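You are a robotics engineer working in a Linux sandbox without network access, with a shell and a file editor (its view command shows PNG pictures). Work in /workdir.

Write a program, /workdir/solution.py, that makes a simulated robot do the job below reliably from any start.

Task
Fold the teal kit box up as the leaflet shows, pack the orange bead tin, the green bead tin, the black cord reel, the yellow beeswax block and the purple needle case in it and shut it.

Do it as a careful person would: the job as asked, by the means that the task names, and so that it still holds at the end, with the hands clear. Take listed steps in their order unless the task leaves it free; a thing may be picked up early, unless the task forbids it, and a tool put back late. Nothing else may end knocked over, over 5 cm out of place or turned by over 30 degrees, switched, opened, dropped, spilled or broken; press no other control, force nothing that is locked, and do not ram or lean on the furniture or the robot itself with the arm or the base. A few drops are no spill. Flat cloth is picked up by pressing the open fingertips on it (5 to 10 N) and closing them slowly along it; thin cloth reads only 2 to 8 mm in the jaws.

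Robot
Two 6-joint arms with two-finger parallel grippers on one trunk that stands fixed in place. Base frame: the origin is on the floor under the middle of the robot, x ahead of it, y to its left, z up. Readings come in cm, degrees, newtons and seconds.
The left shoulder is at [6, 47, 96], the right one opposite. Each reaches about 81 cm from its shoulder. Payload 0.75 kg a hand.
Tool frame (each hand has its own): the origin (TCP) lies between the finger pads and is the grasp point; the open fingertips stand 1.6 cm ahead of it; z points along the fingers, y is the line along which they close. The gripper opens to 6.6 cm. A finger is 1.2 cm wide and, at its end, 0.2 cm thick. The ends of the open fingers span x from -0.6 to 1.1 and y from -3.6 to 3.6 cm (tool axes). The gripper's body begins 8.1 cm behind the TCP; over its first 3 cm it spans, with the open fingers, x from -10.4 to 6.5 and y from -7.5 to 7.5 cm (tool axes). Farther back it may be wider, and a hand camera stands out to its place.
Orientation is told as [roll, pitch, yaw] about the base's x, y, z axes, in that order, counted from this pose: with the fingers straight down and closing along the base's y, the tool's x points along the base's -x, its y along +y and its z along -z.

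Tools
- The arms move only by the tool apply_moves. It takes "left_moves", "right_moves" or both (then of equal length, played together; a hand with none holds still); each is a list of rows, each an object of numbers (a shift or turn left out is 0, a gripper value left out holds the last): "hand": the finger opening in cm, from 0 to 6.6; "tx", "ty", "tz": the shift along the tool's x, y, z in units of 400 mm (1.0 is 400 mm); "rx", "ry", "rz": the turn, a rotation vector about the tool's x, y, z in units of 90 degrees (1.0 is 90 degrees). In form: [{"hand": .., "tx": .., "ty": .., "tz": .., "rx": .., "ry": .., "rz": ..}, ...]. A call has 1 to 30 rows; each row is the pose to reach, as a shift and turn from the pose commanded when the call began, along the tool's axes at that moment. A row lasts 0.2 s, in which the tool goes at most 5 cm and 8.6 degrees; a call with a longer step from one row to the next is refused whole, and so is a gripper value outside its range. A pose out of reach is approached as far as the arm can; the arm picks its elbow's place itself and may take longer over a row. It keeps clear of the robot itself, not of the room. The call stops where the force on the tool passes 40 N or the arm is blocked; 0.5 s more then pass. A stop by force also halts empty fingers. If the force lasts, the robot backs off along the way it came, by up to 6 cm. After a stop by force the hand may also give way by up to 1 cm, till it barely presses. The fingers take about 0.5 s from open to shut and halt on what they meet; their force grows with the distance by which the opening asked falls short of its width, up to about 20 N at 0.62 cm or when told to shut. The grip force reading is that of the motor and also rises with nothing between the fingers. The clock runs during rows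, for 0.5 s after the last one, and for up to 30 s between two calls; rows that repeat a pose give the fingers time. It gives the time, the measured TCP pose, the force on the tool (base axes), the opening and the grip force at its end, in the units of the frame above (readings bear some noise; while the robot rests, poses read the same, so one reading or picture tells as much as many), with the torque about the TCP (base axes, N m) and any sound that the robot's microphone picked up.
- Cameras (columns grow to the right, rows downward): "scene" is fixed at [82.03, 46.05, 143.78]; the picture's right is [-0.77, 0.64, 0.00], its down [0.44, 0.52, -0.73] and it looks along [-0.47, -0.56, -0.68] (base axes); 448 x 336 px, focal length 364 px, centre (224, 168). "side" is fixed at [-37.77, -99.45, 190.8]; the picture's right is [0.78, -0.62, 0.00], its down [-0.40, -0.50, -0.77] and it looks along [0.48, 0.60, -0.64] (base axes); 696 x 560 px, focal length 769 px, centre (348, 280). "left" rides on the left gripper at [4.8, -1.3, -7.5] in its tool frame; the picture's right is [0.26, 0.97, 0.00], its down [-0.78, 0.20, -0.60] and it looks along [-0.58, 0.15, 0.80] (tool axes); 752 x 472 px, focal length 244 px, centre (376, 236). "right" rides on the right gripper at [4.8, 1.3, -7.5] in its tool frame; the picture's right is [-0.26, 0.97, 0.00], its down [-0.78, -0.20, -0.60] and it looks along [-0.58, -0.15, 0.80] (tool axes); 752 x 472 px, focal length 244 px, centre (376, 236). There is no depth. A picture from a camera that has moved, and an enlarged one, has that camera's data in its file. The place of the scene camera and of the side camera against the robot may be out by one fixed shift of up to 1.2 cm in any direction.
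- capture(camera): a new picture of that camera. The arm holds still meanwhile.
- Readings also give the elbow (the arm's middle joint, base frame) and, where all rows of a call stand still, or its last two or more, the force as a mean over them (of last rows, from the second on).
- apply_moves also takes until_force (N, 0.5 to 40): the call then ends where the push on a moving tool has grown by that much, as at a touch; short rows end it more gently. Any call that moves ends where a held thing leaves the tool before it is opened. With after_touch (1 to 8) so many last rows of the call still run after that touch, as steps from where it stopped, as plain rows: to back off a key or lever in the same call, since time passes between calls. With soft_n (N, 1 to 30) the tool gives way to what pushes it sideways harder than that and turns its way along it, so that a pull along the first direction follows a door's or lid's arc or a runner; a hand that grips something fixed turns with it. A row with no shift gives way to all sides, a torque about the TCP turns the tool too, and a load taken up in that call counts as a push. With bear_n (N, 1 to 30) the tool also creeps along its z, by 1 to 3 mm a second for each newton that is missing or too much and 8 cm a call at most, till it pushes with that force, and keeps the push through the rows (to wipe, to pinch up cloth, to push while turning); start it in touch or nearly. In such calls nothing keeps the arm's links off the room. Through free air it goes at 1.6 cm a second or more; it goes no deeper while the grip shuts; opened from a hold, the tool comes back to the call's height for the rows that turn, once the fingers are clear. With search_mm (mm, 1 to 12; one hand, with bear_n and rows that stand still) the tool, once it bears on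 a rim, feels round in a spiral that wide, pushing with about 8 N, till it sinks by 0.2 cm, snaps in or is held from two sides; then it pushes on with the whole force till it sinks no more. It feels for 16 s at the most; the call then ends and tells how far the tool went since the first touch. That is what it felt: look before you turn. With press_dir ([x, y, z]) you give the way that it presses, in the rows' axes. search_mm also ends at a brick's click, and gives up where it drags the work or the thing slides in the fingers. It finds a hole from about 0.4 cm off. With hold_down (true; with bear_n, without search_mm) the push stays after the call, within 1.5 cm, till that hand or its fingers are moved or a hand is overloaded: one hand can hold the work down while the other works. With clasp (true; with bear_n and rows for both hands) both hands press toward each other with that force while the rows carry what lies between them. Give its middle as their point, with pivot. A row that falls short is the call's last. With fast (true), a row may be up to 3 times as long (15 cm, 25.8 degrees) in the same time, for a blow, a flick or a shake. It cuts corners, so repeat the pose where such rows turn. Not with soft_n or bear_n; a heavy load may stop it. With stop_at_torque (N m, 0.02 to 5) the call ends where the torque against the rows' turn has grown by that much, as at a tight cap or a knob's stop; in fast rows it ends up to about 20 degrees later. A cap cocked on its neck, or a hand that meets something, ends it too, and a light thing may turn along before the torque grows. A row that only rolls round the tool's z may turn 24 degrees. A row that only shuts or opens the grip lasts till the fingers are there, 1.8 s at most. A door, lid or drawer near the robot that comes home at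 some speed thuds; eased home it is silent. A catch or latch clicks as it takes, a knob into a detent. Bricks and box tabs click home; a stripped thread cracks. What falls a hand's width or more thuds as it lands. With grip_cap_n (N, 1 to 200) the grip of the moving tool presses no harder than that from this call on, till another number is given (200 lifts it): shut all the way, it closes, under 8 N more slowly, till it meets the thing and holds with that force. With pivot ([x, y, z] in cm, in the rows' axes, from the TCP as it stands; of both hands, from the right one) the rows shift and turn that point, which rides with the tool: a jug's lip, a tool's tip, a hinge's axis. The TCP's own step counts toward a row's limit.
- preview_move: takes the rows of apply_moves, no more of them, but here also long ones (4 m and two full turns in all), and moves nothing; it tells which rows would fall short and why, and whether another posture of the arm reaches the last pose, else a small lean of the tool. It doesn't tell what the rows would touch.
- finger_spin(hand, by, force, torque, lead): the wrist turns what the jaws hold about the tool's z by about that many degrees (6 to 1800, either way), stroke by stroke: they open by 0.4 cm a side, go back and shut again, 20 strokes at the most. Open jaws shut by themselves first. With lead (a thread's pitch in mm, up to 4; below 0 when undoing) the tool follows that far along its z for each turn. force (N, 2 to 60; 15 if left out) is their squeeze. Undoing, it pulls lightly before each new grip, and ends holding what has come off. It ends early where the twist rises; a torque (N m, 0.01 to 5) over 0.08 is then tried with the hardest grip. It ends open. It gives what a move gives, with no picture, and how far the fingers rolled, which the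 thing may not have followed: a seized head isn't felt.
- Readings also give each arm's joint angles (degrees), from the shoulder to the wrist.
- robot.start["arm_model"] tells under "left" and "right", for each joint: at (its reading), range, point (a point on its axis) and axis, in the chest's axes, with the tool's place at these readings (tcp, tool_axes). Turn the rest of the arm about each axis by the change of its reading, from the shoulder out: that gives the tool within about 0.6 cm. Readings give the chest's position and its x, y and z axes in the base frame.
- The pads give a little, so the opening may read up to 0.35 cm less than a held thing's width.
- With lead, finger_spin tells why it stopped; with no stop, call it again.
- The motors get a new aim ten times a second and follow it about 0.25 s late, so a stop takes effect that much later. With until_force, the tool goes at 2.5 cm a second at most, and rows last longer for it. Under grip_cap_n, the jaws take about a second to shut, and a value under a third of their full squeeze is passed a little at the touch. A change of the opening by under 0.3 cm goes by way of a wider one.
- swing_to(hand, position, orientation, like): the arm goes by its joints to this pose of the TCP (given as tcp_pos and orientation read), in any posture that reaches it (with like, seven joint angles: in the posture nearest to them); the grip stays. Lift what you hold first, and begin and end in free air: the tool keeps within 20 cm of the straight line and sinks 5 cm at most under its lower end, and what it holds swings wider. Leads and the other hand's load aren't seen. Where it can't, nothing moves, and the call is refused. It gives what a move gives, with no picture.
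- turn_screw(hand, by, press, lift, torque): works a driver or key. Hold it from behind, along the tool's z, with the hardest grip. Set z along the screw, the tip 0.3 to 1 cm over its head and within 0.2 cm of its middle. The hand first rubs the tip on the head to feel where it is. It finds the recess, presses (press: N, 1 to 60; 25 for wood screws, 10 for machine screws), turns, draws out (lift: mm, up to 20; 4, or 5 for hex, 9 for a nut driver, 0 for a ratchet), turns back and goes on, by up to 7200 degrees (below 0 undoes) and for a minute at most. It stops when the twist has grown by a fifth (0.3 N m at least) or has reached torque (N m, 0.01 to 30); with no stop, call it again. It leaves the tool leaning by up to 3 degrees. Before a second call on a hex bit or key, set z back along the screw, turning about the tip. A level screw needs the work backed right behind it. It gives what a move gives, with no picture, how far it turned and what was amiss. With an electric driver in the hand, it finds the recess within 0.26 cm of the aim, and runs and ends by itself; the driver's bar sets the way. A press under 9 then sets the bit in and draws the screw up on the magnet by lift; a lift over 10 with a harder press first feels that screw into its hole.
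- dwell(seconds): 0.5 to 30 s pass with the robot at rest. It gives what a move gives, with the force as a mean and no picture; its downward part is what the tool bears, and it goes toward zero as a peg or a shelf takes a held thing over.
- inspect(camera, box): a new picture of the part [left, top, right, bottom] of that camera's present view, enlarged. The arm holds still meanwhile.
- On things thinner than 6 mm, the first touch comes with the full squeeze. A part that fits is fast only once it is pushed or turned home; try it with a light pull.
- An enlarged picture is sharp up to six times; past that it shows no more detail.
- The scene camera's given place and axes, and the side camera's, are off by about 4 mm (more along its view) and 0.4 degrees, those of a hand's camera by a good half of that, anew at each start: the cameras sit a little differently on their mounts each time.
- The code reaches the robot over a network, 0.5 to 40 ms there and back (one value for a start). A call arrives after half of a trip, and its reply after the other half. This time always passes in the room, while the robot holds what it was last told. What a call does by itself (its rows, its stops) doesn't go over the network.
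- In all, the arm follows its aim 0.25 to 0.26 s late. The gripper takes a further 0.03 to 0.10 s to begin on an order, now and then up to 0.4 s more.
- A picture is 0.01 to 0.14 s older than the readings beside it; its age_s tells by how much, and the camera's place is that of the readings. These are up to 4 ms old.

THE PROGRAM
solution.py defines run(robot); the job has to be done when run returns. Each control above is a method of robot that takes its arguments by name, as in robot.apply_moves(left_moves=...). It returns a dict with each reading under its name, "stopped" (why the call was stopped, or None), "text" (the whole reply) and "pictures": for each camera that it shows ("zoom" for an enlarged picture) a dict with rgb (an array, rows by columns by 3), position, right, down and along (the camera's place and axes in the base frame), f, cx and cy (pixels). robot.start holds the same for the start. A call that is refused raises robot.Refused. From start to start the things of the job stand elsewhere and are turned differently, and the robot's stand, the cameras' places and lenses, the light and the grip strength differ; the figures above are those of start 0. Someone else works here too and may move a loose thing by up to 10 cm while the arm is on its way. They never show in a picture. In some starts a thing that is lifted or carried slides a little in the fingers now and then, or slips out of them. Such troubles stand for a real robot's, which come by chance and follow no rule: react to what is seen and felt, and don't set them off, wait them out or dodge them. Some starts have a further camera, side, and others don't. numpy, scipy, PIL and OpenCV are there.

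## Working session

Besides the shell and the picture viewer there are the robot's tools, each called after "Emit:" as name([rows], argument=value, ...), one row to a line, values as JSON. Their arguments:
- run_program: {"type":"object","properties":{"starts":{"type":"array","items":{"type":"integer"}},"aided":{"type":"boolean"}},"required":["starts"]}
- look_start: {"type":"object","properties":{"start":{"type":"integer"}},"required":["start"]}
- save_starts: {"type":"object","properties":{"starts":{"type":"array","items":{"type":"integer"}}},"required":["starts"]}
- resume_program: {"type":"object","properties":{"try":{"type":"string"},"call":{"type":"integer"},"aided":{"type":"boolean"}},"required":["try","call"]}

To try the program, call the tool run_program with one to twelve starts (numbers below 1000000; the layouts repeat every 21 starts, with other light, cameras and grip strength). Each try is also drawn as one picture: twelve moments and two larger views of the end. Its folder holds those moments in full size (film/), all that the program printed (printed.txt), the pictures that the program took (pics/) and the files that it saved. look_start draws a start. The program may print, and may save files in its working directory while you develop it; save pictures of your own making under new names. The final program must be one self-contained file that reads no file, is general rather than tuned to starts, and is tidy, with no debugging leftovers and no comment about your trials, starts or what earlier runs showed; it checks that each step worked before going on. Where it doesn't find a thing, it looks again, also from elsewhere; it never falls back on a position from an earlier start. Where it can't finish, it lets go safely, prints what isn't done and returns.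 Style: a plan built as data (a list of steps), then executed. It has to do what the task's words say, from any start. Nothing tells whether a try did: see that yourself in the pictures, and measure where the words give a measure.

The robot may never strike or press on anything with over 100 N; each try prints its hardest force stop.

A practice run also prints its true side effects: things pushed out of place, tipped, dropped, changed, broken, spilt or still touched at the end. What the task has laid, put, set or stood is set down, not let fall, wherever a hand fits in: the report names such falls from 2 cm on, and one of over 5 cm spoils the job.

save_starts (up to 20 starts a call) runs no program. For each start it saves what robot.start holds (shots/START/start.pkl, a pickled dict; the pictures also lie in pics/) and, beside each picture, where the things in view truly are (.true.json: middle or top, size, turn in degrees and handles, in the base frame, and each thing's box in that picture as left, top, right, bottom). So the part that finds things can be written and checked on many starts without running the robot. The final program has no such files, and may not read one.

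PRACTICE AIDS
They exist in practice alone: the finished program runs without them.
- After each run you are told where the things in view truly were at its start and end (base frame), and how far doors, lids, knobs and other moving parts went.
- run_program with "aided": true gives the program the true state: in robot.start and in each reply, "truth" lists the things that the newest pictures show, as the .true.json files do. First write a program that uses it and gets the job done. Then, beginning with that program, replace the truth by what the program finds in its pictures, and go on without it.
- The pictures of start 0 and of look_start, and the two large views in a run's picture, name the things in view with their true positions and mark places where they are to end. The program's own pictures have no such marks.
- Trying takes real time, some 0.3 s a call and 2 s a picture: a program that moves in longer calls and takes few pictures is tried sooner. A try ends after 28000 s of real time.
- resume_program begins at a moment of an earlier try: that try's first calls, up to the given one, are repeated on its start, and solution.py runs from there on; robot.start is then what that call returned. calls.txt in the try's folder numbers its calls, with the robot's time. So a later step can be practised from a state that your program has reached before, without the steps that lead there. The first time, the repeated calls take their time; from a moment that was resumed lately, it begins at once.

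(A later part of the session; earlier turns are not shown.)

```bash
cd /workdir && sed -n 345,681p src/d_tasks.py
```

```text
class FrontTask(SteadiedTask):
    CREASE, HOLD_AT, SLANT, PRESS = (0, -6.4), (0, 3.9, CARD), -38, 13
    CHAIN = ('front wall', 'wall top', 'inner wall')


class RaiseFront(FrontTask):
    """Lifts the front wall by the inner wall, which stands up from its edge, till a fingertip fits under it."""
    name, outcome, tries = 'front wall', {'front wall': 30}, 5

    def done(self, job):
        return job.box['front wall'] > 19

    @staticmethod
    def pinch(section, wall, top, total, at=2.4, grip=0):
        return section.outer(along_card((4.3, wall), (0.65, top), (at, total - wall - top)), total - 90, 0.3).opened(grip)

    def left_course(self, section):
        return [self.pinch(section, 0, 55, 58, 8), self.pinch(section, 0, 55, 58), self.pinch(section, 62, 40, 106)]

    def work(self, job, section):
        arm, (wall, top, inner) = job.left, (job.box[name] for name in self.CHAIN)
        total = wall + top + inner
        job.travel(arm, self.pinch(section, wall, top, total, 8).shifted(UP), alone=False)
        arm.move(*[self.pinch(section, wall, top, total, at, 3.5) for at in (6, 2.4)], hold=1)
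        arm.move(self.pinch(section, wall, top, total), hold=2, grip_cap_n=200)
        job.note('grip', section.tips(arm))
        for poses in (((wall, total, 0), (25, 106, 3)), ((25, 106, 3), (62, 106, 5))):
            arm.move(*[self.pinch(section, w, top, t).pushing(-section.out * push) for w, t, push in densify(poses, (5, 6, 9))], hold=2)
            job.note('lifted', section.tips(arm))
        arm.move(*[self.pinch(section, w, top, t) for w, t in np.linspace((62, 106), (30, 30 + top + inner), 6)])
        arm.move(self.pinch(section, 30, top, 30 + top + inner, grip=4.5), hold=1)
        arm.rise(13)


class RollOver(FrontTask):
    """Pushes the front wall upright, rolls the inner wall over the ears and squeezes its tabs into their slots."""
    name, outcome, tries = 'inner wall', LOCKED, 7
    HINGE, LEAN, DEPTH = np.array([-0.45, 4.75]), -52, 0.6

    def done(self, job):
        return job.box['front wall'] > UPRIGHT

    def left_course(self, section):
        return [*self.shove(section, 30)[::3], *[section.outer((0, height), 0, 3) for height in (self.DEPTH, 10)]]

    def shove(self, section, wall):
        """Waypoints on which the outer fingertip pushes a half-raised front wall upright."""
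        fingers = heading(90 + self.LEAN)
        spot = along_card((4.3, wall)) - fingers * 0.9 if wall < 38 else along_card((3.4, wall))
        return [*[section.outer(spot + shift, self.LEAN, WIDE) for shift in ((1.2, 0) + 6 * fingers, (1.2, 0), (0, 0))],
                *[section.outer(along_card((3.4, angle)), self.LEAN, WIDE).pushing(-section.out * (angle - 30) / 15)
                  for angle in np.linspace(max(wall, 38) + 5, 90, 9)]]

    def rolling(self, section, direction, press):
        """The outer fingertip is on the front wall, the inner one on the inner wall, which points in a direction."""
        inner = self.HINGE + 3 * heading(direction)
        outer = np.array([np.interp(direction, [205, 235], [0.4, 0.1]), np.interp(direction, [160, 195, 235], [3.1, 2.2, 1.7])])
        return section.inner(inner, min(-8, bearing(outer - inner)), norm(outer - inner), press)

    def work(self, job, section):
        arm, press, ways = job.left, 3, self.shove(section, job.box['front wall'])
        job.travel(arm, ways[0], alone=False)
        arm.settle(*ways[1:], within=0.3, tries=2, step=1.2)
        job.note('upright', section.tips(arm))
        arm.settle(*[section.outer(along_card((height, 89)), self.LEAN, width).pushing(-section.out * 2.5 - UP * 1.5)
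                     for height, width in ((3.2, 6), (3.0, 5.4), (3.0, 4.9))], within=0.35, tries=2)
        job.note('closer', section.tips(arm))
        arm.trim = np.zeros(6)
        arm.move(self.rolling(section, 160, 1).pushing(-section.out * 2), step=0.6, angle=4, hold=1)
        for _ in range(14):
            direction = bearing(section.tips(arm)[0] - self.HINGE) % 360
            job.note('roll', direction, press, section.tips(arm))
            if direction > 231 and arm.width < 2.8:
                break
            if direction < 145 or press > np.interp(direction, [160, 210], [7, 24]):
                raise Trouble("the inner wall doesn't come over")
            arm.move(self.rolling(section, min(241, direction + 13), press), step=0.5, angle=4, hold=1)
            press = min(20, press + 3 * (bearing(section.tips(arm)[0] - self.HINGE) % 360 < direction + 8))
        return self.lock(job, section)

    def lock(self, job, section):
        """Rocks the squeezing hand, which lifts the tabs over the base till they drop into their slots."""
        arm = job.left
        arm.heard.clear()

        def clicks():
            return ' '.join(arm.heard).count('click')

        def squeezing(tilt, press, pull=0):
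            way = section.outer((0.05, self.DEPTH), tilt, max(0.8, arm.width - 0.4)).opened(0)
            return way.pushing(section.out * pull - UP * press)

        arm.settle(section.outer((0.05, self.DEPTH), -5, 2.4, 4).opened(min(arm.grip, 2.3)), within=0.3, tries=1)
        job.note('narrow', section.tips(arm))
        if arm.width > 2.95:
            raise Trouble("the inner wall's edge is caught on a finger")
        arm.move(squeezing(0, 2), hold=3)
        job.note('squeeze', section.tips(arm))
        for count in range(12):
            if clicks() > 1:
                break
            if arm.width > 1.1:
                arm.move(squeezing(-19, 3, min(7, 3 + count)), angle=4, hold=3 + count, grip_cap_n=200)
                job.note('lift', section.tips(arm))
                arm.move(squeezing(0, 3, min(7, 3 + count)), angle=4, hold=2)
            else:
                arm.move(squeezing(-3, 0), hold=3, grip_cap_n=7)
                job.note('ease', section.tips(arm))
                if count > 4 and count % 2:
                    arm.move(arm.way.opened(1.4), section.outer((0.05, 2), 0, 1.4), hold=1)
                    arm.move(section.outer((0.05, 2), 0, 0.9).opened(0), hold=4, grip_cap_n=13)
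                arm.move(squeezing(3, 8 + 8 * (count > 4)), step=0.5, angle=2, hold=3)
            job.note('rock', section.tips(arm))
        arm.move(section.middle((-0.45, self.DEPTH + 0.4), 0, 4), hold=1, grip_cap_n=200)
        arm.rise(12)
        return self.outcome if clicks() else dict(zip(self.CHAIN, (52, 58, 45)))


class BackTask(SteadiedTask):
    CREASE, HOLD_AT, SLANT, PRESS = (-3.5, 6.4), (5.6, -5.95, 4.5), 54, 12


class RaiseBack(BackTask):
    """Lifts the lid by its flap till the back wall stands upright, and eases it back.

    The lid is pulled taut meanwhile, or its own crease might give way first.
    No thing may lie behind it by then, as it would have to be carried high over it.
    """
    name, outcome, least = 'back wall', {'back wall': 42, 'lid': 2}, 30
    KEEP_FREE, ASIDE = grid_points((-39, 10), (27, 21), 3, 0).reshape(-1, 3), 0

    def done(self, job):
        return job.box['back wall'] >= self.least

    def review(self, job):
        """If only the lid has come up, an ear lies over the crease."""
        self.least -= 4
        if job.stuck:
            self.KEEP_FREE = Task.KEEP_FREE
        if job.box['back wall'] < 15 < job.box['lid']:
            job.carry_out([BackEar(side, min(92, job.box[f'{side} back ear'] + 4)) for side in SIDES], [self])

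    @staticmethod
    def flap(section, lift, direction, pull=0, at=1.9, grip=None):
        return section.middle(along_card((16.15 + pull, lift), (at, direction - lift), face=0), direction - 90, grip)

    def left_course(self, section):
        return [self.flap(section, *pose) for pose in ((0, 58, 0, 8), (0, 58), (46, 98), (100, 140))]

    def work(self, job, section):
        arm, box = job.left, job.box
        lift = bearing(along_card((4.35, box['back wall']), (11.8, box['lid'])))
        direction = max(58, box['back wall'] + box['lid'] + box['flap'])
        job.travel(arm, self.flap(section, lift, direction, at=8).shifted(UP * 2), alone=False)
        arm.move(*[self.flap(section, lift, direction, at=at, grip=3) for at in (5.5, 1.9)], hold=1)
        arm.move(self.flap(section, lift, direction, grip=0), hold=2)
        job.note('grip', section.tips(arm))
        top, rest = (100, 140, 0.6), (48, 101, 0)
        for part in np.split(np.linspace((lift, direction, 0.6), top, 40), (6, 12, 18, 24, 32)):
            arm.move(*[self.flap(section, *pose) for pose in part])
            job.note('lift', part[-1], section.tips(arm))
        arm.move(arm.way, hold=4)
        job.note('raised', section.tips(arm))
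        arm.move(*[self.flap(section, *pose) for pose in np.linspace(top, rest, 10)])
        arm.move(self.flap(section, *rest, grip=4), hold=1)
        arm.move(self.flap(section, *rest, at=8, grip=WIDE))


class Shut(BackTask):
    """Pushes the lid over from behind, pinches the flap in under it, leads it down into the box and presses it home.

    The flap is bent in while the lid stands upright, as the back wall would give way to that later.
    A pinch is the flap's angle and how far from their crease the flap and the lid are touched.
    """
    name, outcome, tries, looks = 'lid', {'back wall': 89, 'lid': 93, 'flap': 86}, 6, 2
    STEEP, PUSH, FIRST, HOLDING = 93, 3, (2.8, 1.7), (128, 2.4, 2.8)
    GENTLE = 1.5  # a squeeze that holds the bent flap without bending it farther
    BENDING = ((90, 2.8, 2.2), (112, 2.7, 2.6), HOLDING)
    ENTERED, HOME = ((-11.9, 5.15), (-9.1, 6.0)), (((-12.8, 5.3), (-9.15, 5.4)), ((-12.9, 5.4), (-9.2, 4.6)))

    def done(self, job):
        return 78 < job.box['back wall'] < 95 and self.direction(job.box) > 174

    @staticmethod
    def direction(box):
        return box['back wall'] + box['lid']

    def tucked(self, box):
        """Only the flap in the box keeps the lid this low."""
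        return self.direction(box) > 150

    @staticmethod
    def links(box, direction):
        """The back wall and the lid when the lid is pushed round to a direction."""
        wall, lid = box['back wall'], box['lid']
        wall = min(90, wall + (direction - wall - lid) * 1.15 / (1 + 0.7 * (18 + lid) / (18 + wall)))
        return (4.35, wall), (11.8, direction - wall)

    def pinch(self, section, direction, pinch=HOLDING):
        (flap, on_flap, on_lid), links = pinch, self.links(section.box, direction)
        outer = along_card(*links, (-on_lid, 0))
        line = outer - along_card(*links, (on_flap, flap))
        return section.outer(outer, bearing(line), norm(line), self.PUSH)

    def behind(self, section, direction):
        """The outer fingertip is behind the lid, and the flap between the open fingers."""
        links = self.links(section.box, direction)
        spot = along_card(*links, (-2.6, 0)) if direction > 90 else along_card(*links) - (0, 2.6)
        return section.outer(spot, np.interp(direction, [70, self.STEEP, self.STEEP + 40], [0, -44, -4]), WIDE)

    def left_course(self, section):
        return [self.behind(section, 42).shifted(UP * 9), *[self.behind(section, angle) for angle in (42, 70, self.STEEP)],
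                self.pinch(section, self.STEEP, (60, *self.FIRST)), *[self.pinch(section, angle) for angle in (self.STEEP, 144, 168)],
                section.astride(*self.HOME[-1])]

    def course(self, box, flip):
        if self.tucked(box):
            return {'left': [self.section(box, flip).astride(*self.HOME[-1]).shifted(UP * height) for height in (6, 0)]}
        return super().course(box, flip)

    def attempt(self, job, flip):
        if not self.tucked(job.box):
            return super().attempt(job, flip)
        section = self.section(job.box, flip)
        job.travel(job.left, section.astride(*self.HOME[0]).shifted(UP * 7))
        job.left.move(section.astride(*self.HOME[0]).shifted(UP * 3))
        self.press_home(job, section)
        return self.outcome

    def bend_flap(self, job, section, direction):
        """Gets the flap and the lid between the fingertips, bent so far that they don't slip out."""
        arm, first = job.left, (np.clip(section.box['flap'] - 4, 35, 66), *self.FIRST)
        spot, tilt = along_card(*self.links(section.box, direction), (-self.FIRST[1], 0)), direction - 147
        arm.settle(section.outer(spot, tilt, WIDE), within=0.2, tries=1)
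        arm.move(section.outer(spot, tilt, 5.6), section.outer(spot, tilt, 4.8), hold=1)
        pinches = densify([first, *self.BENDING], (4, 0.17, 0.2))
        give = np.interp([pinch[0] for pinch in pinches], [first[0], 110], [0, 0.018 * section.box['lid']])
        ways = [self.pinch(section, direction, pinch).shifted(-UP * sink) for pinch, sink in zip(pinches, give)]
        narrowest = ways[-1].grip - 0.15
        grips = narrowest + np.round((np.minimum.accumulate([way.grip for way in ways]) - narrowest - 0.05) / GRIP_STEP) * GRIP_STEP
        for part in np.array_split(np.arange(len(ways)), 6):
            arm.settle(*[ways[i].opened(grips[i]) for i in part], within=0.25, tries=1)
            job.note('bend', section.tips(arm))
            if arm.squeeze > 10:
                raise Trouble("the flap's edge is caught on a finger")
        arm.move(arm.way.opened(0), hold=2, grip_cap_n=self.GENTLE)
        job.note('gentle', section.tips(arm))

    def lead(self, job, section, first, last):
        arm = job.left
        arm.settle(*[self.pinch(section, angle).opened(None) for angle in np.linspace(first, last, 7)], within=0.25, tries=1)
        job.note('lead', last, section.tips(arm))
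        if not 1.8 < arm.width < 3.3 or norm(arm.where(arm.way.tip).point - arm.way.point) > 0.7:
            raise Trouble("the lid doesn't follow the fingers")

    @staticmethod
    def press_home(job, section):
        arm = job.left
        for spots in Shut.HOME:
            arm.settle(section.astride(*spots, press=4), within=0.25, tries=1, step=1.2, grip_cap_n=200)
            job.note('home', section.tips(arm))
        arm.move(arm.way.shifted(-UP * 0.4).pushing(-UP * 11), hold=2)
        arm.wait(8)
        job.note('pressed', section.tips(arm))
        arm.move(arm.way.shifted(UP * 1.5).pushing(ZERO), hold=1)
        arm.rise(18)

    def work(self, job, section):
        arm, first = job.left, self.direction(job.box)
        steep = max(self.STEEP, first + 8)
        start = self.behind(section, first).shifted(section.out * np.interp(first, [70, 95], [1.4, 0.6]))
        job.travel(arm, start.shifted(-10 * start.rot[:, 2]), alone=False)
        arm.move(start)
        arm.settle(*[self.behind(section, angle) for angle in np.linspace(first, steep, 16)], within=0.15, tries=2)
        job.note('over', section.tips(arm))
        self.bend_flap(job, section, steep)
        self.lead(job, section, steep, 126)
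        self.lead(job, section, 126, 144)
        self.leave(job, 18)
        self.lead(job, section, 144, 158)
        self.lead(job, section, 158, 168)
        arm.settle(section.astride(*self.ENTERED, press=4), within=0.25, tries=1, step=1.2)
        job.note('home', section.tips(arm))
        self.press_home(job, section)


class Pack(Task):
    """Puts a thing in its slot, by way of a spot on the table if no hand reaches both."""
    tries, patience = 8, 3

    def __init__(self, thing):
        self.thing, self.name = thing, thing.name

    def done(self, job):
        return job.inside(self.thing)

    def attempt(self, job, _):
        thing, (x, y, angle) = self.thing, self.thing.slot
        slots = np.array([(*job.box.at(x, y)[:2], job.box.place[2] + angle + half, 0) for half in (0, 180)])
        if not job.transfer(thing, slots, CARD):
            spots = job.free_spots(thing, job.box.points(FACES))
            spots[:, 3] += (norm(spots[:, :2] - (33, job.box.place[1] - 4), axis=1) / 4
                            - 4 * np.clip(job.onward(thing, spots[:, :3], slots[:, :3]), -4, 2)
                            + 20 * (norm(spots[:, :2] - job.things[thing][:2], axis=1) < 2))
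            if not job.transfer(thing, spots, 0):
                raise Trouble(f'no hand can take the {self.name}')
        return {}

    def review(self, job):
        if self.thing not in job.spot({self.thing, *filter(job.inside, THINGS)}, job.views, 2.2):
            job.seek(self.thing)


def side_panel(side):
    sign = -1 if side == 'left' else 1
    return Fold(f'{side} side', (8.65 * sign, 0), (sign, 0), 4.35, 152, 83)


def wing(side):
    sign = -1 if side == 'left' else 1
    return Fold(f'{side} wing', (8.2 * sign, 18), (sign, 0), 3.55, 159, 87)


def make_plan():
    """The leaflet's steps and the packing; within a step the order is free."""
    return [
        ('raise the sides', [side_panel(side) for side in SIDES]),
        ('turn the ears in', [Ear(side, 'front') for side in SIDES] + [Ear(side, 'back', 70) for side in SIDES]),
        ('crease the wall top', [WallTop()]),
        ('raise the front wall', [RaiseFront()]),
        ('roll the inner wall over', [RollOver()]),
        ('turn the wings and the flap in', [wing(side) for side in SIDES]
         + [Fold('flap', (0, 22.55), (0, 1), 3.6, 132, 60)] + [BackEar(side) for side in SIDES]),
        ('raise the back wall', [RaiseBack()]),
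        ('pack the five things', [Pack(thing) for thing in THINGS]),
        ('shut the lid', [Shut()]),
    ]
```

```bash
cd /workdir && sed -n 130,350p src/a_core.py
```

```text
    return np.stack([waist, lift, elbow, np.arctan2(m[..., 1, 0], -m[..., 2, 0]),
                     np.arccos(np.clip(m[..., 0, 0], -1, 1)),
                     np.arctan2(m[..., 0, 1], m[..., 0, 2])], -1), stretch


class Way(NamedTuple):
    """A waypoint: the point `tip` of the tool is at `point` and pushes with `force`."""
    point: np.ndarray
    rot: np.ndarray
    tip: np.ndarray = TIPS
    grip: float = None
    force: np.ndarray = ZERO

    @property
    def tcp(self):
        return self.point - self.rot @ self.tip

    def shifted(self, by):
        return self._replace(point=self.point + by)

    def pushing(self, force):
        return self._replace(force=force)

    def opened(self, grip):
        return self._replace(grip=grip)

    def placed(self, place):
        """This waypoint when what it belongs to is moved from the origin to (x, y, yaw)."""
        axes = turn(UP * place[2])
        return self._replace(point=axes @ self.point + [place[0], place[1], 0], rot=axes @ self.rot)


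def between(first, last, step, angle):
    """Evenly spaced waypoints that lead from one to another."""
    start = first.tcp + first.rot @ last.tip
    spin = turn_between(first.rot, last.rot)
    count = int(np.ceil(max(norm(last.point - start) / step, norm(spin) / angle,
                            norm(last.force - first.force) / 6, 0.5)))
    return [Way(start + (last.point - start) * t, first.rot @ turn(spin * t), last.tip, last.grip,
                first.force + (last.force - first.force) * t)
            for t in np.arange(1, count + 1) / count]


class Arm:
    """One arm, driven in true coordinates: zero errors, sag, friction and give are allowed for."""

    def __init__(self, robot, side):
        self.robot, self.side, self.reply = robot, side, robot.start
        self.signs = np.array([-1, 1, 1, -1, 1, -1]) if side == 'left' else np.ones(6)
        self.errors = np.zeros(12)  # six joint zeros, then the camera's shift and turn
        self.heard, self.grip, self.other = [], WIDE, None
        tcp, rot = self.read_pose()
        picture = robot.start['pictures'][side]
        self.mount = rot.T @ (picture['position'] - tcp), rot.T @ camera_axes(picture)
        self.take_stock()

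    def read_pose(self):
        angles = self.reply[self.side + '_orientation']
        rot = Rotation.from_euler('xyz', angles, degrees=True).as_matrix() @ FINGERS_DOWN
        return np.array(self.reply[self.side + '_tcp_pos']), rot

    @property
    def joints(self):
        return inverse(self.side, *self.read_pose())[0] + self.errors[:6]

    @property
    def width(self):
        return self.reply[self.side + '_gripper_width']

    @property
    def squeeze(self):
        return self.reply[self.side + '_gripper_force']

    @property
    def load(self):
        return self.reply[self.side + '_contact_force'][2]

    def where(self, tip=TIPS):
        """The waypoint at which the tool really is."""
        tcp, rot = forward(self.side, self.joints)[:2]
        return Way(tcp + rot @ tip, rot, tip)

    def take_stock(self):
        """Starts anew from the measured pose, as the robot does after a stop."""
        self.way, self.goal, self.sent = self.where(), self.joints, Way(*self.read_pose(), ZERO)
        self.sliding, self.trim = np.zeros(6), np.zeros(6)

    def command(self, way, follow=True):
        """The pose to order so that the tool comes to rest at this waypoint."""
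        q = inverse(self.side, way.tcp, way.rot)[0] + self.trim
        _, rot, points, axes = forward(self.side, q)
        torque = np.sum(axes * np.cross(way.point - points, way.force), 1) / 100
        if follow:
            self.sliding = np.clip(self.sliding + wrap(np.degrees(q - self.goal)) / 0.15, -1, 1)
            if norm(way.force) > 1:
                self.sliding[1:3] = np.clip(torque[1:3] / 0.6, -1, 1)
        self.goal = q
        masses = ((0.8, (points[1] + points[2]) / 2, 2), (0.7, 0.45 * points[2] + 0.55 * points[3], 3),
                  (0.75, points[3] + rot @ [-1, 0, 7], 6))
        weight = sum(mass * np.sum(axes * np.cross(centre - points, -UP), 1) * (np.arange(6) < carriers)
                     for mass, centre, carriers in masses) * 0.0981
        order = (q - self.errors[:6] + JOINT_FRICTION * self.sliding - JOINT_SAG * weight
                 + torque / JOINT_STIFFNESS)
        return Way(*forward(self.side, order)[:2], ZERO, way.grip)

    def call(self, name, **arguments):
        self.reply = getattr(self.robot, name)(**arguments)
        self.heard.append(str(self.reply.get('heard')))
        return self.reply['stopped']

    def swing(self, way):
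        """Goes by the joints to a waypoint in free air."""
        self.goal, self.trim = self.joints, np.zeros(6)
        order = self.command(way)
        angles = Rotation.from_matrix(order.rot @ FINGERS_DOWN).as_euler('xyz', degrees=True)
        like = np.degrees(np.insert(self.goal * self.signs, 2, 0))
        try:
            stopped = self.call('swing_to', hand=self.side, position=order.point.tolist(),
                                orientation=angles.tolist(), like=like.tolist())
        except self.robot.Refused as refusal:
            self.take_stock()
            raise Trouble(f'the {self.side} arm finds no way: {refusal}')
        self.way, self.sent = way, order
        if stopped:
            self.take_stock()
            raise Trouble(stopped)

    def send(self, orders, **options):
        """Plays ordered poses as rows; a stop because the jaws lost touch is no mishap."""
        steps, last = [], self.sent
        for order in orders:
            steps += between(last, order, 4.7, 8.2)
            last = order
        while steps:
            rows, batch, steps = [], steps[:30], steps[30:]
            for order in batch:
                shift = self.sent.rot.T @ (order.point - self.sent.point) / 40
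                spin = turn_between(self.sent.rot, order.rot) / 90
                rows.append(dict(zip(('tx', 'ty', 'tz', 'rx', 'ry', 'rz'), map(float, (*shift, *spin)))))
                if order.grip is not None and abs(order.grip - self.grip) > 0.34 * (0 < order.grip < WIDE):
                    self.grip = rows[-1]['hand'] = float(np.clip(order.grip, 0, WIDE))
            if 'bear_n' in options:
                options.update(press_dir=(self.sent.rot.T @ -UP).tolist(), hold_down=True)
            stopped = self.call('apply_moves', **{self.side + '_moves': rows}, **options)
            self.sent = batch[-1]
            if stopped:
                row, load = re.search(r'row (\d+)', stopped), self.other.load
                self.grip, self.other.reply = np.inf, self.reply
                if not (row and 'held thing' in stopped):
                    self.take_stock()
                    self.other.take_stock()
                    raise Trouble(stopped)
                self.other.press_again(load)
                self.sent, rest = Way(*self.read_pose(), ZERO), batch[int(row[1]) - 1:] + steps
                if 'bear_n' in options:
                    rest = [order.shifted(UP * (self.sent.point - rest[0].point)[2]) for order in rest + rest[-1:] * 3]
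                steps = between(self.sent, rest[0], 4.7, 8.2) + rest[1:]

    def press_again(self, load):
        """Takes up its push again after a stop of the other arm has ended it."""
        self.sent = Way(*self.read_pose(), ZERO)
        for count in range(2 * (norm(self.way.force) > 1)):
            if count and self.load > load - 3:
                break
            self.sent = self.sent.shifted(UP * count * min(1.5, (load - self.load) / 7))
            self.send([self.command(self.way, False)] * 2)

    def spread(self, ways, step, angle):
        path = []
        for way in ways:
            path += between(path[-1] if path else self.way, way, step, angle)
        return path

    def move(self, *ways, hold=0, step=2.5, angle=6, **options):
        """Follows waypoints in straight lines and stays for `hold` more rows."""
        path = self.spread(ways, step, angle)
        orders = [self.command(way) for way in path]
        self.way = path[-1]
        self.send(orders + orders[-1:] * hold, **options)

    def bear(self, *ways, press, pull=ZERO, hold=0, **options):
        """Follows waypoints while the robot keeps the tool pressed down with a set force."""
        before, force = self.way.force, pull - UP * press
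        path = self.spread([way.pushing(before) for way in ways], 3, 6)
        path += path[-1:] * hold
        orders = []
        for i, way in enumerate(path):
            plain = self.command(way, False)
            order = self.command(way.pushing(before + (force - before) * min(1, (i + 1) / min(3, len(path)))), False)
            orders.append(order.shifted(UP * (plain.point - order.point + (plain.rot - order.rot) @ way.tip)[2]))
        self.send(orders, bear_n=press, **options)
        last = path[-1]
        self.way = last.shifted(UP * (self.where(last.tip).point - last.point)[2]).pushing(force)
        self.sent = self.command(self.way)

    def settle(self, *ways, within=0.1, tries=3, **options):
        """Moves to a waypoint, then corrects what the readings show to be left over."""
        self.move(*ways, hold=1, **options)
        way = self.way
        for _ in range(tries):
            if norm(way.point - self.where(way.tip).point) < within:
                break
            left_over = inverse(self.side, way.tcp, way.rot)[0] - self.joints
            self.trim = np.clip(self.trim + 0.8 * left_over, -0.05, 0.05)
            self.move(way, hold=1)

    def rise(self, height):
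        """Lets go, lifts the fingertips to this height over the table and opens the hand."""
        way = self.way.pushing(ZERO).opened(min(WIDE, self.width + 0.9))
        lift = max(0, TABLE + height - way.point[2])
        self.move(way, way.shifted(UP * lift * 0.7), way.shifted(UP * lift).opened(WIDE),
                  step=3, hold=1, grip_cap_n=200)

    def wait(self, seconds):
        self.call('dwell', seconds=seconds)


def camera_axes(picture):
    axes = np.column_stack([picture['right'], picture['down'], picture['along']])
    return Rotation.from_matrix(axes).as_matrix()
```

```bash
cd /workdir && cat sec.sh lid.sh iw.sh; cat dev/harness.py | head -120; cat dev/extra.py
```

```text
#!/bin/bash
# sec.sh RUN START 'task regex' [count] [skip]
awk -v pat="^# ($3)" '/^# /{p=($0~pat)} p' runs/$1_start$2/log.txt | grep -v " end \| look " | sed 's/the force on the tool passed its limit at/F/; s/(the readings.*//; s/; the commanded.*//' | grep -v "^! .*stopped" | tail -n +${5:-1} | head -${4:-60} | cut -c1-220
#!/bin/bash
# lid.sh RUN START task last first
./sec.sh $1 $2 "$3" 900 | awk -v m=${4:-1} -v k=${5:-1} '/^# /{n++} n>=k&&n<=m' | grep -v "carry\|aside\|measured\|held thing\|dragged" | sed 's/^ *[0-9]* //; s/\[\[\([-0-9.,]*\)\],\[\([-0-9.,]*\)\]\]/(\1 \2)/; s/ | / /; s/  */ /g; s/\([0-9]\.[0-9]\)[0-9]/\1/g; s/FW[0-9]* WT[0-9]* IW[0-9]* //; s/ t0//'
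#!/bin/bash
# iw.sh RUN START attempts
./sec.sh $1 $2 'inner wall' 900 | awk -v m=${3:-1} -v k=${4:-1} '/^# /{n++} n>=k&&n<=m' | grep -v "carry\|aside\|measured\|route\|held thing\|dragged" | sed 's/^ *[0-9]* //; s/@.*//; s/\[\[\([-0-9.,]*\)\],\[\([-0-9.,]*\)\]\]/(\1 \2)/; s/ | / /; s/  */ /g; s/\([0-9]\.[0-9]\)[0-9]/\1/g'


# ---- development harness
import time as _time, pickle as _pickle, base64 as _b64, traceback as _tb, zlib as _zlib
SHORT=dict(zip(NAMES[1:],'FW WT IW BW LID FL LS LF LB LW RS RF RB RW'.split()))
def _f(v):
    if isinstance(v,np.ndarray): return str(np.round(v,2).tolist()).replace(' ','')
    return '%.2f'%v if isinstance(v,(float,np.floating)) else str(v)
class Spy:
    def __init__(s,r): s.r,s.start,s.Refused,s.n,s.T,s.t,s.pics=r,r.start,r.Refused,CALL0[0],{},r.start.get('time',0),0; s.eat(r.start)
    def eat(s,rep):
        s.t=rep.get('time',s.t)
        for t in rep.get('truth',[]): s.T[t['name'].replace('teal kit box ','').replace('lid wing','wing').replace('lid flap','flap')]=t
    def __getattr__(s,name):
        def f(**k):
            s.n+=1; rep=getattr(s.r,name)(**k); s.eat(rep)
            if rep.get('stopped'): LOG.append('  STOP '+rep['stopped'][:130])
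            if rep.get('heard'): LOG.append('  heard '+str(rep['heard']))
            return rep
        return f
LOG=[]; CALL0=[0]
def _true(spy,names=None):
    T=spy.T
    if 'teal kit box' not in T: return ''
    b=T['teal kit box']; return ' '.join('%s%.0f'%(v,T[k]['now']) for k,v in SHORT.items() if k in T and (k in names if names else abs(T[k]['now'])>1))+' @%.1f,%.1f,%.0f t%.0f'%(*b['centre'][:2],b['yaw'],b['tilt'])
def _note(s,*v):
    a=s.active; names=list(getattr(s,'cur',Task).outcome)
    if names and names[0] in('wall top','front wall'): names=['front wall','wall top','inner wall']
    if names and names[0] in('back wall',): names=['back wall','lid','flap']
    LOG.append('  %d %s w%.2f g%.0f F%.0f/%.0f | %s'%(s.robot.n,' '.join(map(_f,v)),a.width,a.squeeze,a.reply[a.side+'_contact_force'][2],a.reply[('left','right')[a.side=='left']+'_contact_force'][2],_true(s.robot,names or ['x'])))
    open('log.txt','w').write('\n'.join(LOG))
Job.note=_note
def _state(job,plan):
    return dict(err=[a.errors for a in job.arms],box=job.box.state,things={t.name:p for t,p in job.things.items()},parked=job.parked,rightmost=job.room.rightmost,
        clutter=_zlib.compress(np.packbits(job.room.to_clutter==0).tobytes()),edge=job.room.far_edge[0].astype(np.float16),table=job.room.table.astype(np.float16),step=len(plan),mount=[a.mount for a in job.arms],sent=[tuple(a.sent) for a in job.arms])
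def _restore(job,plan,c):
    for a,e,m,sent in zip(job.arms,c['err'],c['mount'],c['sent']): a.errors=e; a.mount=m; a.take_stock(); a.sent=Way(*sent)
    job.box=Box(c['box']); job.things={t:c['things'][t.name] for t in THINGS}; job.parked=c['parked']; job.room.rightmost=c['rightmost']
    m=np.unpackbits(np.frombuffer(_zlib.decompress(c['clutter']),np.uint8))[:MAP_SHAPE[0]*MAP_SHAPE[1]].reshape(MAP_SHAPE)>0
    job.room.to_clutter=ndimage.distance_transform_edt(~m)*MAP_CELL; job.room.far_edge=np.tile(c['edge'].astype(float),(MAP_SHAPE[0],1)); job.room.table=c['table'].astype(float); job.room.usable=job.room.to_clutter>1.5
    del plan[:len(plan)-c['step']]
_attempt=Job.attempt
def _att(job,tasks):
    job.cur=tasks[0]; LOG.append('# %s call %d t=%.0f'%(tasks[0].name,job.robot.n,job.robot.t))
    open('ck_%d.pkl'%job.robot.n,'wb').write(_pickle.dumps(_state(job,job.plan)))
    try: _attempt(job,tasks)
    finally:
        LOG.append('= est '+' '.join('%s%.0f'%(v,job.box[k]) for k,v in SHORT.items() if abs(job.box[k])>1)+' @%.1f,%.1f,%.0f'%tuple(job.box.place)); LOG.append('= tru '+_true(job.robot))
        SUM.append(SHORT.get(tasks[0].name,tasks[0].name.split()[0])+('%.0f'%job.box[tasks[0].name] if tasks[0].name in SHORT else '+' if tasks[0].done(job) else '-')); job.note('end')
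    if _time.time()-T0>LIMIT: raise Trouble('dev time limit')
Job.attempt=_att
SUM=[]; T0=_time.time()
def print(*a): LOG.append('! '+' '.join(map(str,a))[:300]); SUM.append('!')
def run(robot):
    import builtins
    CK=None
    if robot.start.get('time',0)>5:
        CALL0[0],CK=CKS[min(CKS,key=lambda T:abs(T-robot.start['time']))]
        c=_pickle.loads(_b64.b64decode(CK)); robot.start['pictures']={s:dict(position=ZERO,right=X,down=Y,along=UP) for s in SHOULDER}
    job,plan=Job(Spy(robot)),make_plan(); job.plan=plan
    try:
        if CK: _restore(job,plan,c)
        else:
            job.survey(); T=job.robot.T
            LOG.append('survey '+_f(job.box.place)+' '+_true(job.robot)+' '+' '.join(_f(p[:2]-T[t.name]['centre'][:2]) for t,p in job.things.items() if t.name in T))
            cv2.imwrite('map.png',(np.exp(TopView(job.views,MAP_POINTS,job.room.bare(job.box)).light)*120*(1+0*MAP_POINTS[...,0])+100*(job.room.to_clutter==0))[::-1,::-1].clip(0,255).astype(np.uint8))
        while plan and len(make_plan())-len(plan)<STOP:
            job.carry_out(plan[0][1],[t for _,ts in plan[1:] for t in ts]); plan.pop(0)
        open('ck_%d.pkl'%job.robot.n,'wb').write(_pickle.dumps(_state(job,plan))); LOG.append('# fin call %d t=%.0f'%(job.robot.n,job.robot.t))
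    except Trouble as e: LOG.append('TROUBLE %s'%e); SUM.append('TROUBLE %s'%str(e)[:80]); job.let_go()
    except Exception: LOG.append(_tb.format_exc()); SUM.append('CRASH '+_tb.format_exc()[-200:])
    open('log.txt','w').write('\n'.join(LOG))
    builtins.print(*SUM,'| calls',job.robot.n,'t %.0f real %.0f cpu %.0f'%(job.robot.t,_time.time()-T0,_time.process_time()))
_n2=Job.note
def _note2(s,*v):
    if v[0] in('over','pressed') or v[0]=='lead' and v[1] in(126,168):
        r=s.robot.capture(camera='right'); cv2.imwrite('r%d.png'%s.robot.n,r['pictures']['right']['rgb'][::,::,::-1])
    if v[0]=='swept':
        v=(*v,_true(s.robot,['left side','right side']).split('@')[0])
    _n2(s,*v)
Job.note=_note2
```

```bash
cd /workdir && for s in 29 35 31 33 21 22 25 27 28 30 32; do echo "== $s"; tail -1 runs/098_start$s/printed.txt | cut -c1-900; done
```

```text
== 29
RS31 RS68 RS82 LS29 LS68 LS80 LS76 LS77 RS88 LF80 RF79 LB77 RB82 WT1 WT9 WT11 WT12 WT13 WT14 WT18 WT17 WT21 WT17 WT26 WT35 WT60 FW28 IW96 LB103 RB103 LW31 LW68 LW100 RW39 RW69 RW98 FL40 FL68 BW38 ! yellow- yellow+ purple+ orange+ green+ black- black+ LID91 | calls 959 t 1643 real 1713 cpu 61
== 35
LS24 LS67 ! LS79 LS83 RS21 RS23 RS66 RS76 RS85 RF79 LB77 RB80 LF73 WT4 WT20 WT34 WT64 FW33 IW96 LB103 RB103 LW30 LW69 LW99 ! RW0 RW30 RW69 RW75 RW102 FL23 FL14 FL63 BW41 yellow+ purple+ orange+ green+ black- black+ ! LID38 LID57 ! LID59 ! LID56 ! LID59 LID59 TROUBLE the lid doesn't stay as it should | calls 1135 t 1803 real 1935 cpu 67
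== 31
LS22 LS68 LS82 RS19 RS44 RS68 RS82 LF79 RF74 RB72 LB82 WT10 WT26 WT58 FW31 IW96 LB103 RB103 LW34 LW68 LW99 RW35 RW69 RW98 ! FL0 FL32 FL67 BW39 yellow+ purple- purple+ orange+ green+ black+ LID90 | calls 747 t 1268 real 1384 cpu 43
== 33
LS27 LS68 LS85 RS31 RS68 RS84 LF75 ! RF79 ! LB74 RB79 ! WT12 WT23 WT69 FW23 ! IW70 IW36 ! IW24 IW12 IW63 ! IW71 ! IW63 TROUBLE the inner wall doesn't stay as it should | calls 731 t 1230 real 1399 cpu 35
== 21
LS25 LS68 LS78 LS87 RS23 RS20 RS25 RS68 RS77 RS65 RS86 LF80 ! RF77 LB78 RB79 WT12 WT14 WT13 WT16 WT29 WT59 FW33 IW96 LB104 RB103 LW37 LW69 LW101 RW40 RW68 RW97 FL-0 FL38 FL68 BW40 yellow- yellow+ purple- purple+ orange- orange+ green- green+ black- black+ LID91 | calls 891 t 1595 real 1597 cpu 62
== 22
LS23 LS67 ! LS76 LS84 RS22 RS68 RS75 RS77 RS79 LF77 RF79 LB78 RB83 WT10 WT24 WT38 WT62 FW31 IW96 LB97 RB103 LW27 LW21 LW34 LW66 LW97 RW32 RW68 RW86 FL27 FL68 BW38 yellow+ purple+ orange+ green+ ! black- black- black+ LID92 | calls 844 t 1400 real 1443 cpu 53
== 25
! RS-0 RS22 RS68 RS76 RS84 LS24 LS67 LS79 LS63 LS81 LF78 RF77 LB77 RB81 WT3 WT19 WT56 ! FW1 FW33 IW41 IW96 LB104 RB103 LW29 LW61 LW99 ! RW1 RW32 RW68 RW98 ! FL7 FL36 FL67 BW37 yellow+ purple+ orange+ green+ black+ LID91 | calls 885 t 1538 real 1576 cpu 61
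== 27
RS28 RS69 RS77 RS89 LS27 LS68 LS82 LF78 RF76 LB80 RB75 WT6 WT15 WT19 WT29 WT60 FW31 IW96 LB104 RB103 LW39 LW68 LW92 ! RW-2 RW33 RW69 RW96 FL32 FL68 BW13 BW19 BW23 yellow+ purple- ! purple- purple- orange+ green+ black+ purple+ ! LID49 ! LID66 ! LID67 ! LID67 ! LID82 LID82 TROUBLE the lid doesn't stay as it should | calls 1126 t 1806 real 1830 cpu 63
== 28
LS24 LS68 LS77 LS80 RS28 RS68 LS85 RS78 RS79 LF79 RF79 LB80 RB78 WT11 WT26 WT60 FW26 IW96 LB103 RB104 LW38 LW68 LW92 RW42 RW68 RW84 RW102 FL38 FL67 BW40 yellow+ purple+ orange+ green+ black+ LID91 | calls 806 t 1447 real 1488 cpu 45
== 30
LS24 LS67 LS83 RS20 RS21 RS19 RS68 RS74 RS82 RF80 LB79 RB80 LF75 WT4 WT6 WT13 WT22 WT25 WT34 WT65 FW33 IW96 LB103 RB103 LW28 LW68 LW99 RW31 RW69 RW98 FL25 FL67 BW35 yellow- yellow+ purple- purple+ orange+ green+ black- black+ LID89 | calls 855 t 1439 real 1553 cpu 51
== 32
LS27 LS68 LS81 LS88 RS30 RS68 RS82 LF76 ! RF79 LB71 RB82 WT8 WT28 WT65 FW27 IW96 LB103 RB105 LW32 LW68 LW98 RW59 RW98 FL35 FL68 BW37 ! yellow- ! yellow- ! yellow- purple- purple+ orange+ green+ black+ yellow- yellow+ LID91 | calls 866 t 1424 real 1465 cpu 59
```

```bash
cd /workdir && ./lid.sh 098 35 lid 3 1 | cut -c1-170; ./lid.sh 098 27 'back wall' 1 1 | cut -c1-170;  ./lid.sh 098 31 'back wall' 1 1 | cut -c1-170
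```

```text
# lid call 821 t=1365
route [34.0,16.0,0.0] 2.5 7.8 1 w6.5 g0 F-5/1 BW40 LID-0 FL50 @33.6,3.0,-32
hold [-0.1,0.1,0.0] 18.4 w3.5 g0 F18/-2 BW40 LID-0 FL50 @33.7,15.8,-1
over (-5.0,18.0 -0.2,13.5) w6.5 g0 F4/18 BW40 LID6 FL50 @33.7,15.8,-1
bend (-2.7,17.1 -0.2,14.0) w3.9 g0 F-4/18 BW40 LID7 FL67 @33.7,15.8,-1
bend (-3.1,17.0 -0.2,14.2) w3.9 g0 F-3/18 BW40 LID7 FL71 @33.7,15.8,-1
bend (-3.1,16.4 -0.2,14.2) w3.6 g0 F-3/18 BW40 LID8 FL82 @33.7,15.8,-1
bend (-3.3,15.9 -0.3,14.0) w3.6 g0 F3/18 BW40 LID8 FL90 @33.7,15.8,-1
bend (-2.9,15.3 -0.4,13.9) w2.8 g1 F4/18 BW40 LID8 FL108 @33.7,15.8,-1
bend (-2.1,14.8 -0.1,13.6) w2.3 g2 F6/19 BW40 LID8 FL126 @33.7,15.8,-1
gentle (-2.1,14.8 -0.1,13.6) w2.3 g2 F6/18 BW40 LID8 FL126 @33.7,15.8,-1
lead 126 (-7.5,11.7 -5.1,11.8) w2.4 g3 F3/17 BW40 LID34 FL128 @33.7,15.8,-1
lead 144 (-9.4,9.0 -7.2,9.8) w2.3 g3 F2/19 BW40 LID52 FL128 @33.7,15.8,-1
lead 158 (-9.9,6.7 -8.6,7.6) w1.6 g8 F3/-4 BW40 LID68 FL146 @33.6,15.8,-1
! lid: the lid doesn't follow the fingers
= est BW46 LID38 FL78 LS90 LF90 LB103 LW98 RS90 RF90 RB103 RW102 @33.6,15.1,3
= tru BW49 LID36 FL81 LS89 LF90 LB102 LW99 RS89 RF90 RB102 RW103 @33.4,15.1,2
# lid call 875 t=1441
hold [-0.0,-0.0,-0.1] 20.7 w3.4 g0 F21/3 BW49 LID36 FL81 @33.4,15.1,2
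over (-2.3,17.0 2.4,12.4) w6.6 g0 F2/19 BW49 LID38 FL81 @33.4,15.2,2
bend (-0.6,15.6 2.3,13.0) w3.9 g0 F-5/20 BW49 LID41 FL82 @33.4,15.2,2
bend (-0.7,15.0 2.1,12.8) w3.6 g1 F-3/20 BW49 LID42 FL93 @33.4,15.2,2
bend (-0.7,14.6 2.2,12.7) w3.6 g1 F3/19 BW49 LID43 FL98 @33.4,15.2,2
bend (-0.4,13.9 2.3,12.3) w3.2 g1 F1/20 BW49 LID49 FL110 @33.4,15.2,2
bend (-0.1,13.5 2.2,12.1) w2.8 g3 F4/20 BW49 LID45 FL124 @33.4,15.2,2
bend (0.2,13.2 2.2,12.0) w2.3 g3 F3/19 BW49 LID44 FL138 @33.4,15.2,2
gentle (0.3,13.2 2.2,12.0) w2.3 g3 F3/19 BW49 LID44 FL138 @33.4,15.2,2
lead 126 (-6.4,11.6 -4.1,11.7) w2.3 g2 F0/19 BW49 LID51 FL125 @33.4,15.2,3
lead 144 (-9.3,9.0 -7.1,9.8) w2.3 g2 F2/20 BW49 LID57 FL120 @33.4,15.2,3
lead 158 (-10.4,6.7 -8.5,7.9) w2.2 g2 F2/-4 BW49 LID68 FL117 @33.4,15.2,3
lead 168 (-10.5,4.8 -8.9,6.4) w2.2 g2 F3/-4 BW49 LID79 FL114 @33.4,15.3,2
home (-11.7,4.8 -8.9,5.6) w2.9 g0 F-2/-4 BW49 LID85 FL92 @33.6,15.0,3
home (-12.7,5.0 -9.1,5.1) w3.6 g0 F-3/-2 BW49 LID86 FL92 @33.6,15.1,3
home (-12.8,5.3 -9.3,4.5) w3.6 g0 F-1/-3 BW49 LID89 FL90 @33.6,15.1,3
pressed (-12.5,4.7 -8.9,4.0) w3.6 g0 F3/-3 BW49 LID95 FL85 @33.5,15.1,3
= est BW50 LID57 FL80 LS90 LF90 LB102 LW96 RS90 RF90 RB103 RW103 @33.9,15.2,4
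= tru BW52 LID56 FL82 LS90 LF90 LB102 LW99 RS90 RF90 RB91 RW103 @33.5,15.0,4
# lid call 927 t=1516
route [34.0,16.0,0.0] 2.5 0.0 1 w6.5 g0 F1/3 BW52 LID56 FL82 @33.5,15.0,4
hold [-0.0,-0.1,-0.0] 19.5 w3.5 g0 F20/2 BW41 LID56 FL82 @33.8,15.8,-1
over (-4.8,15.6 0.7,12.2) w6.5 g0 F-3/18 BW41 LID56 FL82 @33.8,15.8,-1
bend (-2.8,14.1 0.7,12.2) w4.0 g0 F0/18 BW41 LID60 FL84 @33.8,15.8,-1
bend (-2.7,13.5 0.4,12.0) w3.5 g1 F0/18 BW41 LID62 FL96 @33.8,15.8,-1
bend (-2.7,12.9 0.6,11.6) w3.5 g0 F1/19 BW41 LID64 FL104 @33.8,15.8,-1
bend (-2.2,12.2 0.7,11.2) w3.1 g0 F2/18 BW41 LID72 FL112 @33.8,15.8,-1
bend (-2.0,11.9 0.6,11.1) w2.8 g1 F3/18 BW41 LID76 FL115 @33.8,15.8,-1
bend (-1.5,11.5 1.0,10.6) w2.7 g1 F1/18 BW41 LID75 FL128 @33.8,15.8,-1
gentle (-1.3,11.5 1.0,10.6) w2.5 g2 F1/19 BW41 LID75 FL132 @33.8,15.8,-1
lead 126 (-5.3,11.0 -2.7,11.1) w2.5 g2 F1/20 BW41 LID68 FL126 @33.8,15.7,-1
lead 144 (-9.1,8.9 -5.1,10.3) w4.2 g6 F16/19 BW41 LID64 FL100 @33.8,15.7,-1
! lid: the lid doesn't follow the fingers
= est BW50 LID59 FL80 LS90 LF90 LB93 LW97 RS90 RF90 RB92 RW102 @34.1,15.0,1
= tru BW53 LID57 FL82 LS92 LF90 LB103 LW99 RS91 RF90 RB103 RW103 @33.8,15.1,1
# back wall call 568 t=1000
hold [-0.1,-0.0,-0.2] 20.4 w3.4 g0 F20/-0 BW-0 LID-0 FL68 @35.2,9.8,-21
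grip (16.7,1.8 16.9,1.7) w0.1 g33 F3/20 BW-0 LID-0 FL69 @35.2,9.8,-21
lift [13.0,78.1,0.6] (16.1,5.7 16.3,5.7) w0.1 g32 F-6/20 BW-0 LID4 FL64 @35.2,9.8,-20 t2
lift [28.3,89.0,0.6] (14.8,10.0 15.0,10.0) w0.1 g33 F-5/17 BW-0 LID6 FL65 @35.2,9.8,-21 t9
lift [43.7,99.9,0.6] (12.4,13.6 12.6,13.7) w0.2 g33 F-2/18 BW-0 LID14 FL61 @35.2,9.8,-21 t11
lift [59.0,110.8,0.6] (8.4,16.1 8.6,16.2) w0.2 g33 F1/17 BW-0 LID36 FL50 @35.2,9.8,-21 t9
lift [79.5,125.4,0.6] (2.2,18.0 2.3,18.1) w0.1 g32 F-1/19 BW-0 LID55 FL36 @35.3,9.7,-21 t10
lift [100.0,140.0,0.6] (-4.2,17.7 -4.1,17.8) w0.1 g33 F-1/18 BW-0 LID60 FL25 @35.3,9.8,-21 t11
raised (-4.3,17.7 -4.2,17.9) w0.1 g33 F0/18 BW-0 LID60 FL24 @35.4,9.8,-21 t11
= est BW13 LID28 FL50 LS90 LF90 LB103 LW99 RS90 RF90 RB103 RW97 @35.5,9.1,-21
= tru BW15 LID27 FL50 LS90 LF90 LB102 LW99 RS90 RF90 RB103 RW97 @35.1,9.0,-21
# back wall call 514 t=936
route [40.0,16.0,-10.0] 2.6 21.4 1 w6.5 g0 F-5/0 BW-0 LID0 FL68 @57.3,37.3,109
route [40.0,16.0,-10.0] 2.6 21.7 1 w6.5 g0 F-5/0 BW-0 LID0 FL68 @57.3,37.3,109
hold [-0.0,0.0,-0.0] 21.4 w3.5 g0 F21/2 BW-0 LID0 FL68 @39.9,16.2,-10
grip (16.6,1.8 16.8,1.7) w0.2 g30 F2/21 BW-0 LID-0 FL68 @39.9,16.1,-10
lift [13.1,77.1,0.6] (16.1,5.8 16.3,5.8) w0.2 g30 F-5/20 BW-0 LID3 FL65 @39.8,16.1,-10 t5
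lift [28.4,88.2,0.6] (14.6,10.1 14.8,10.1) w0.2 g30 F-6/22 BW-0 LID8 FL61 @39.9,16.2,-10 t7
lift [43.7,99.3,0.6] (12.1,13.6 12.3,13.7) w0.2 g31 F-3/20 BW-0 LID13 FL57 @39.9,16.3,-10 t8
lift [59.1,110.4,0.6] (8.3,16.1 8.5,16.2) w0.2 g30 F2/19 BW-0 LID15 FL53 @40.0,16.2,-10 t6
lift [79.5,125.2,0.6] (2.2,18.0 2.4,18.1) w0.2 g30 F1/19 BW-0 LID12 FL44 @40.0,16.1,-10 t4
lift [100.0,140.0,0.6] (-4.3,17.7 -4.1,17.8) w0.2 g30 F-0/20 BW-0 LID9 FL37 @40.0,16.1,-10 t4
raised (-4.3,17.7 -4.2,17.8) w0.2 g31 F0/19 BW-0 LID9 FL37 @40.0,16.1,-10 t4
= est BW39 LID-2 FL56 LS90 LF90 LB103 LW99 RS90 RF90 RB103 RW97 @39.8,15.6,-10
= tru BW39 FL54 LS90 LF90 LB102 LW99 RS90 RF90 RB102 RW98 @39.7,15.7,-10
```

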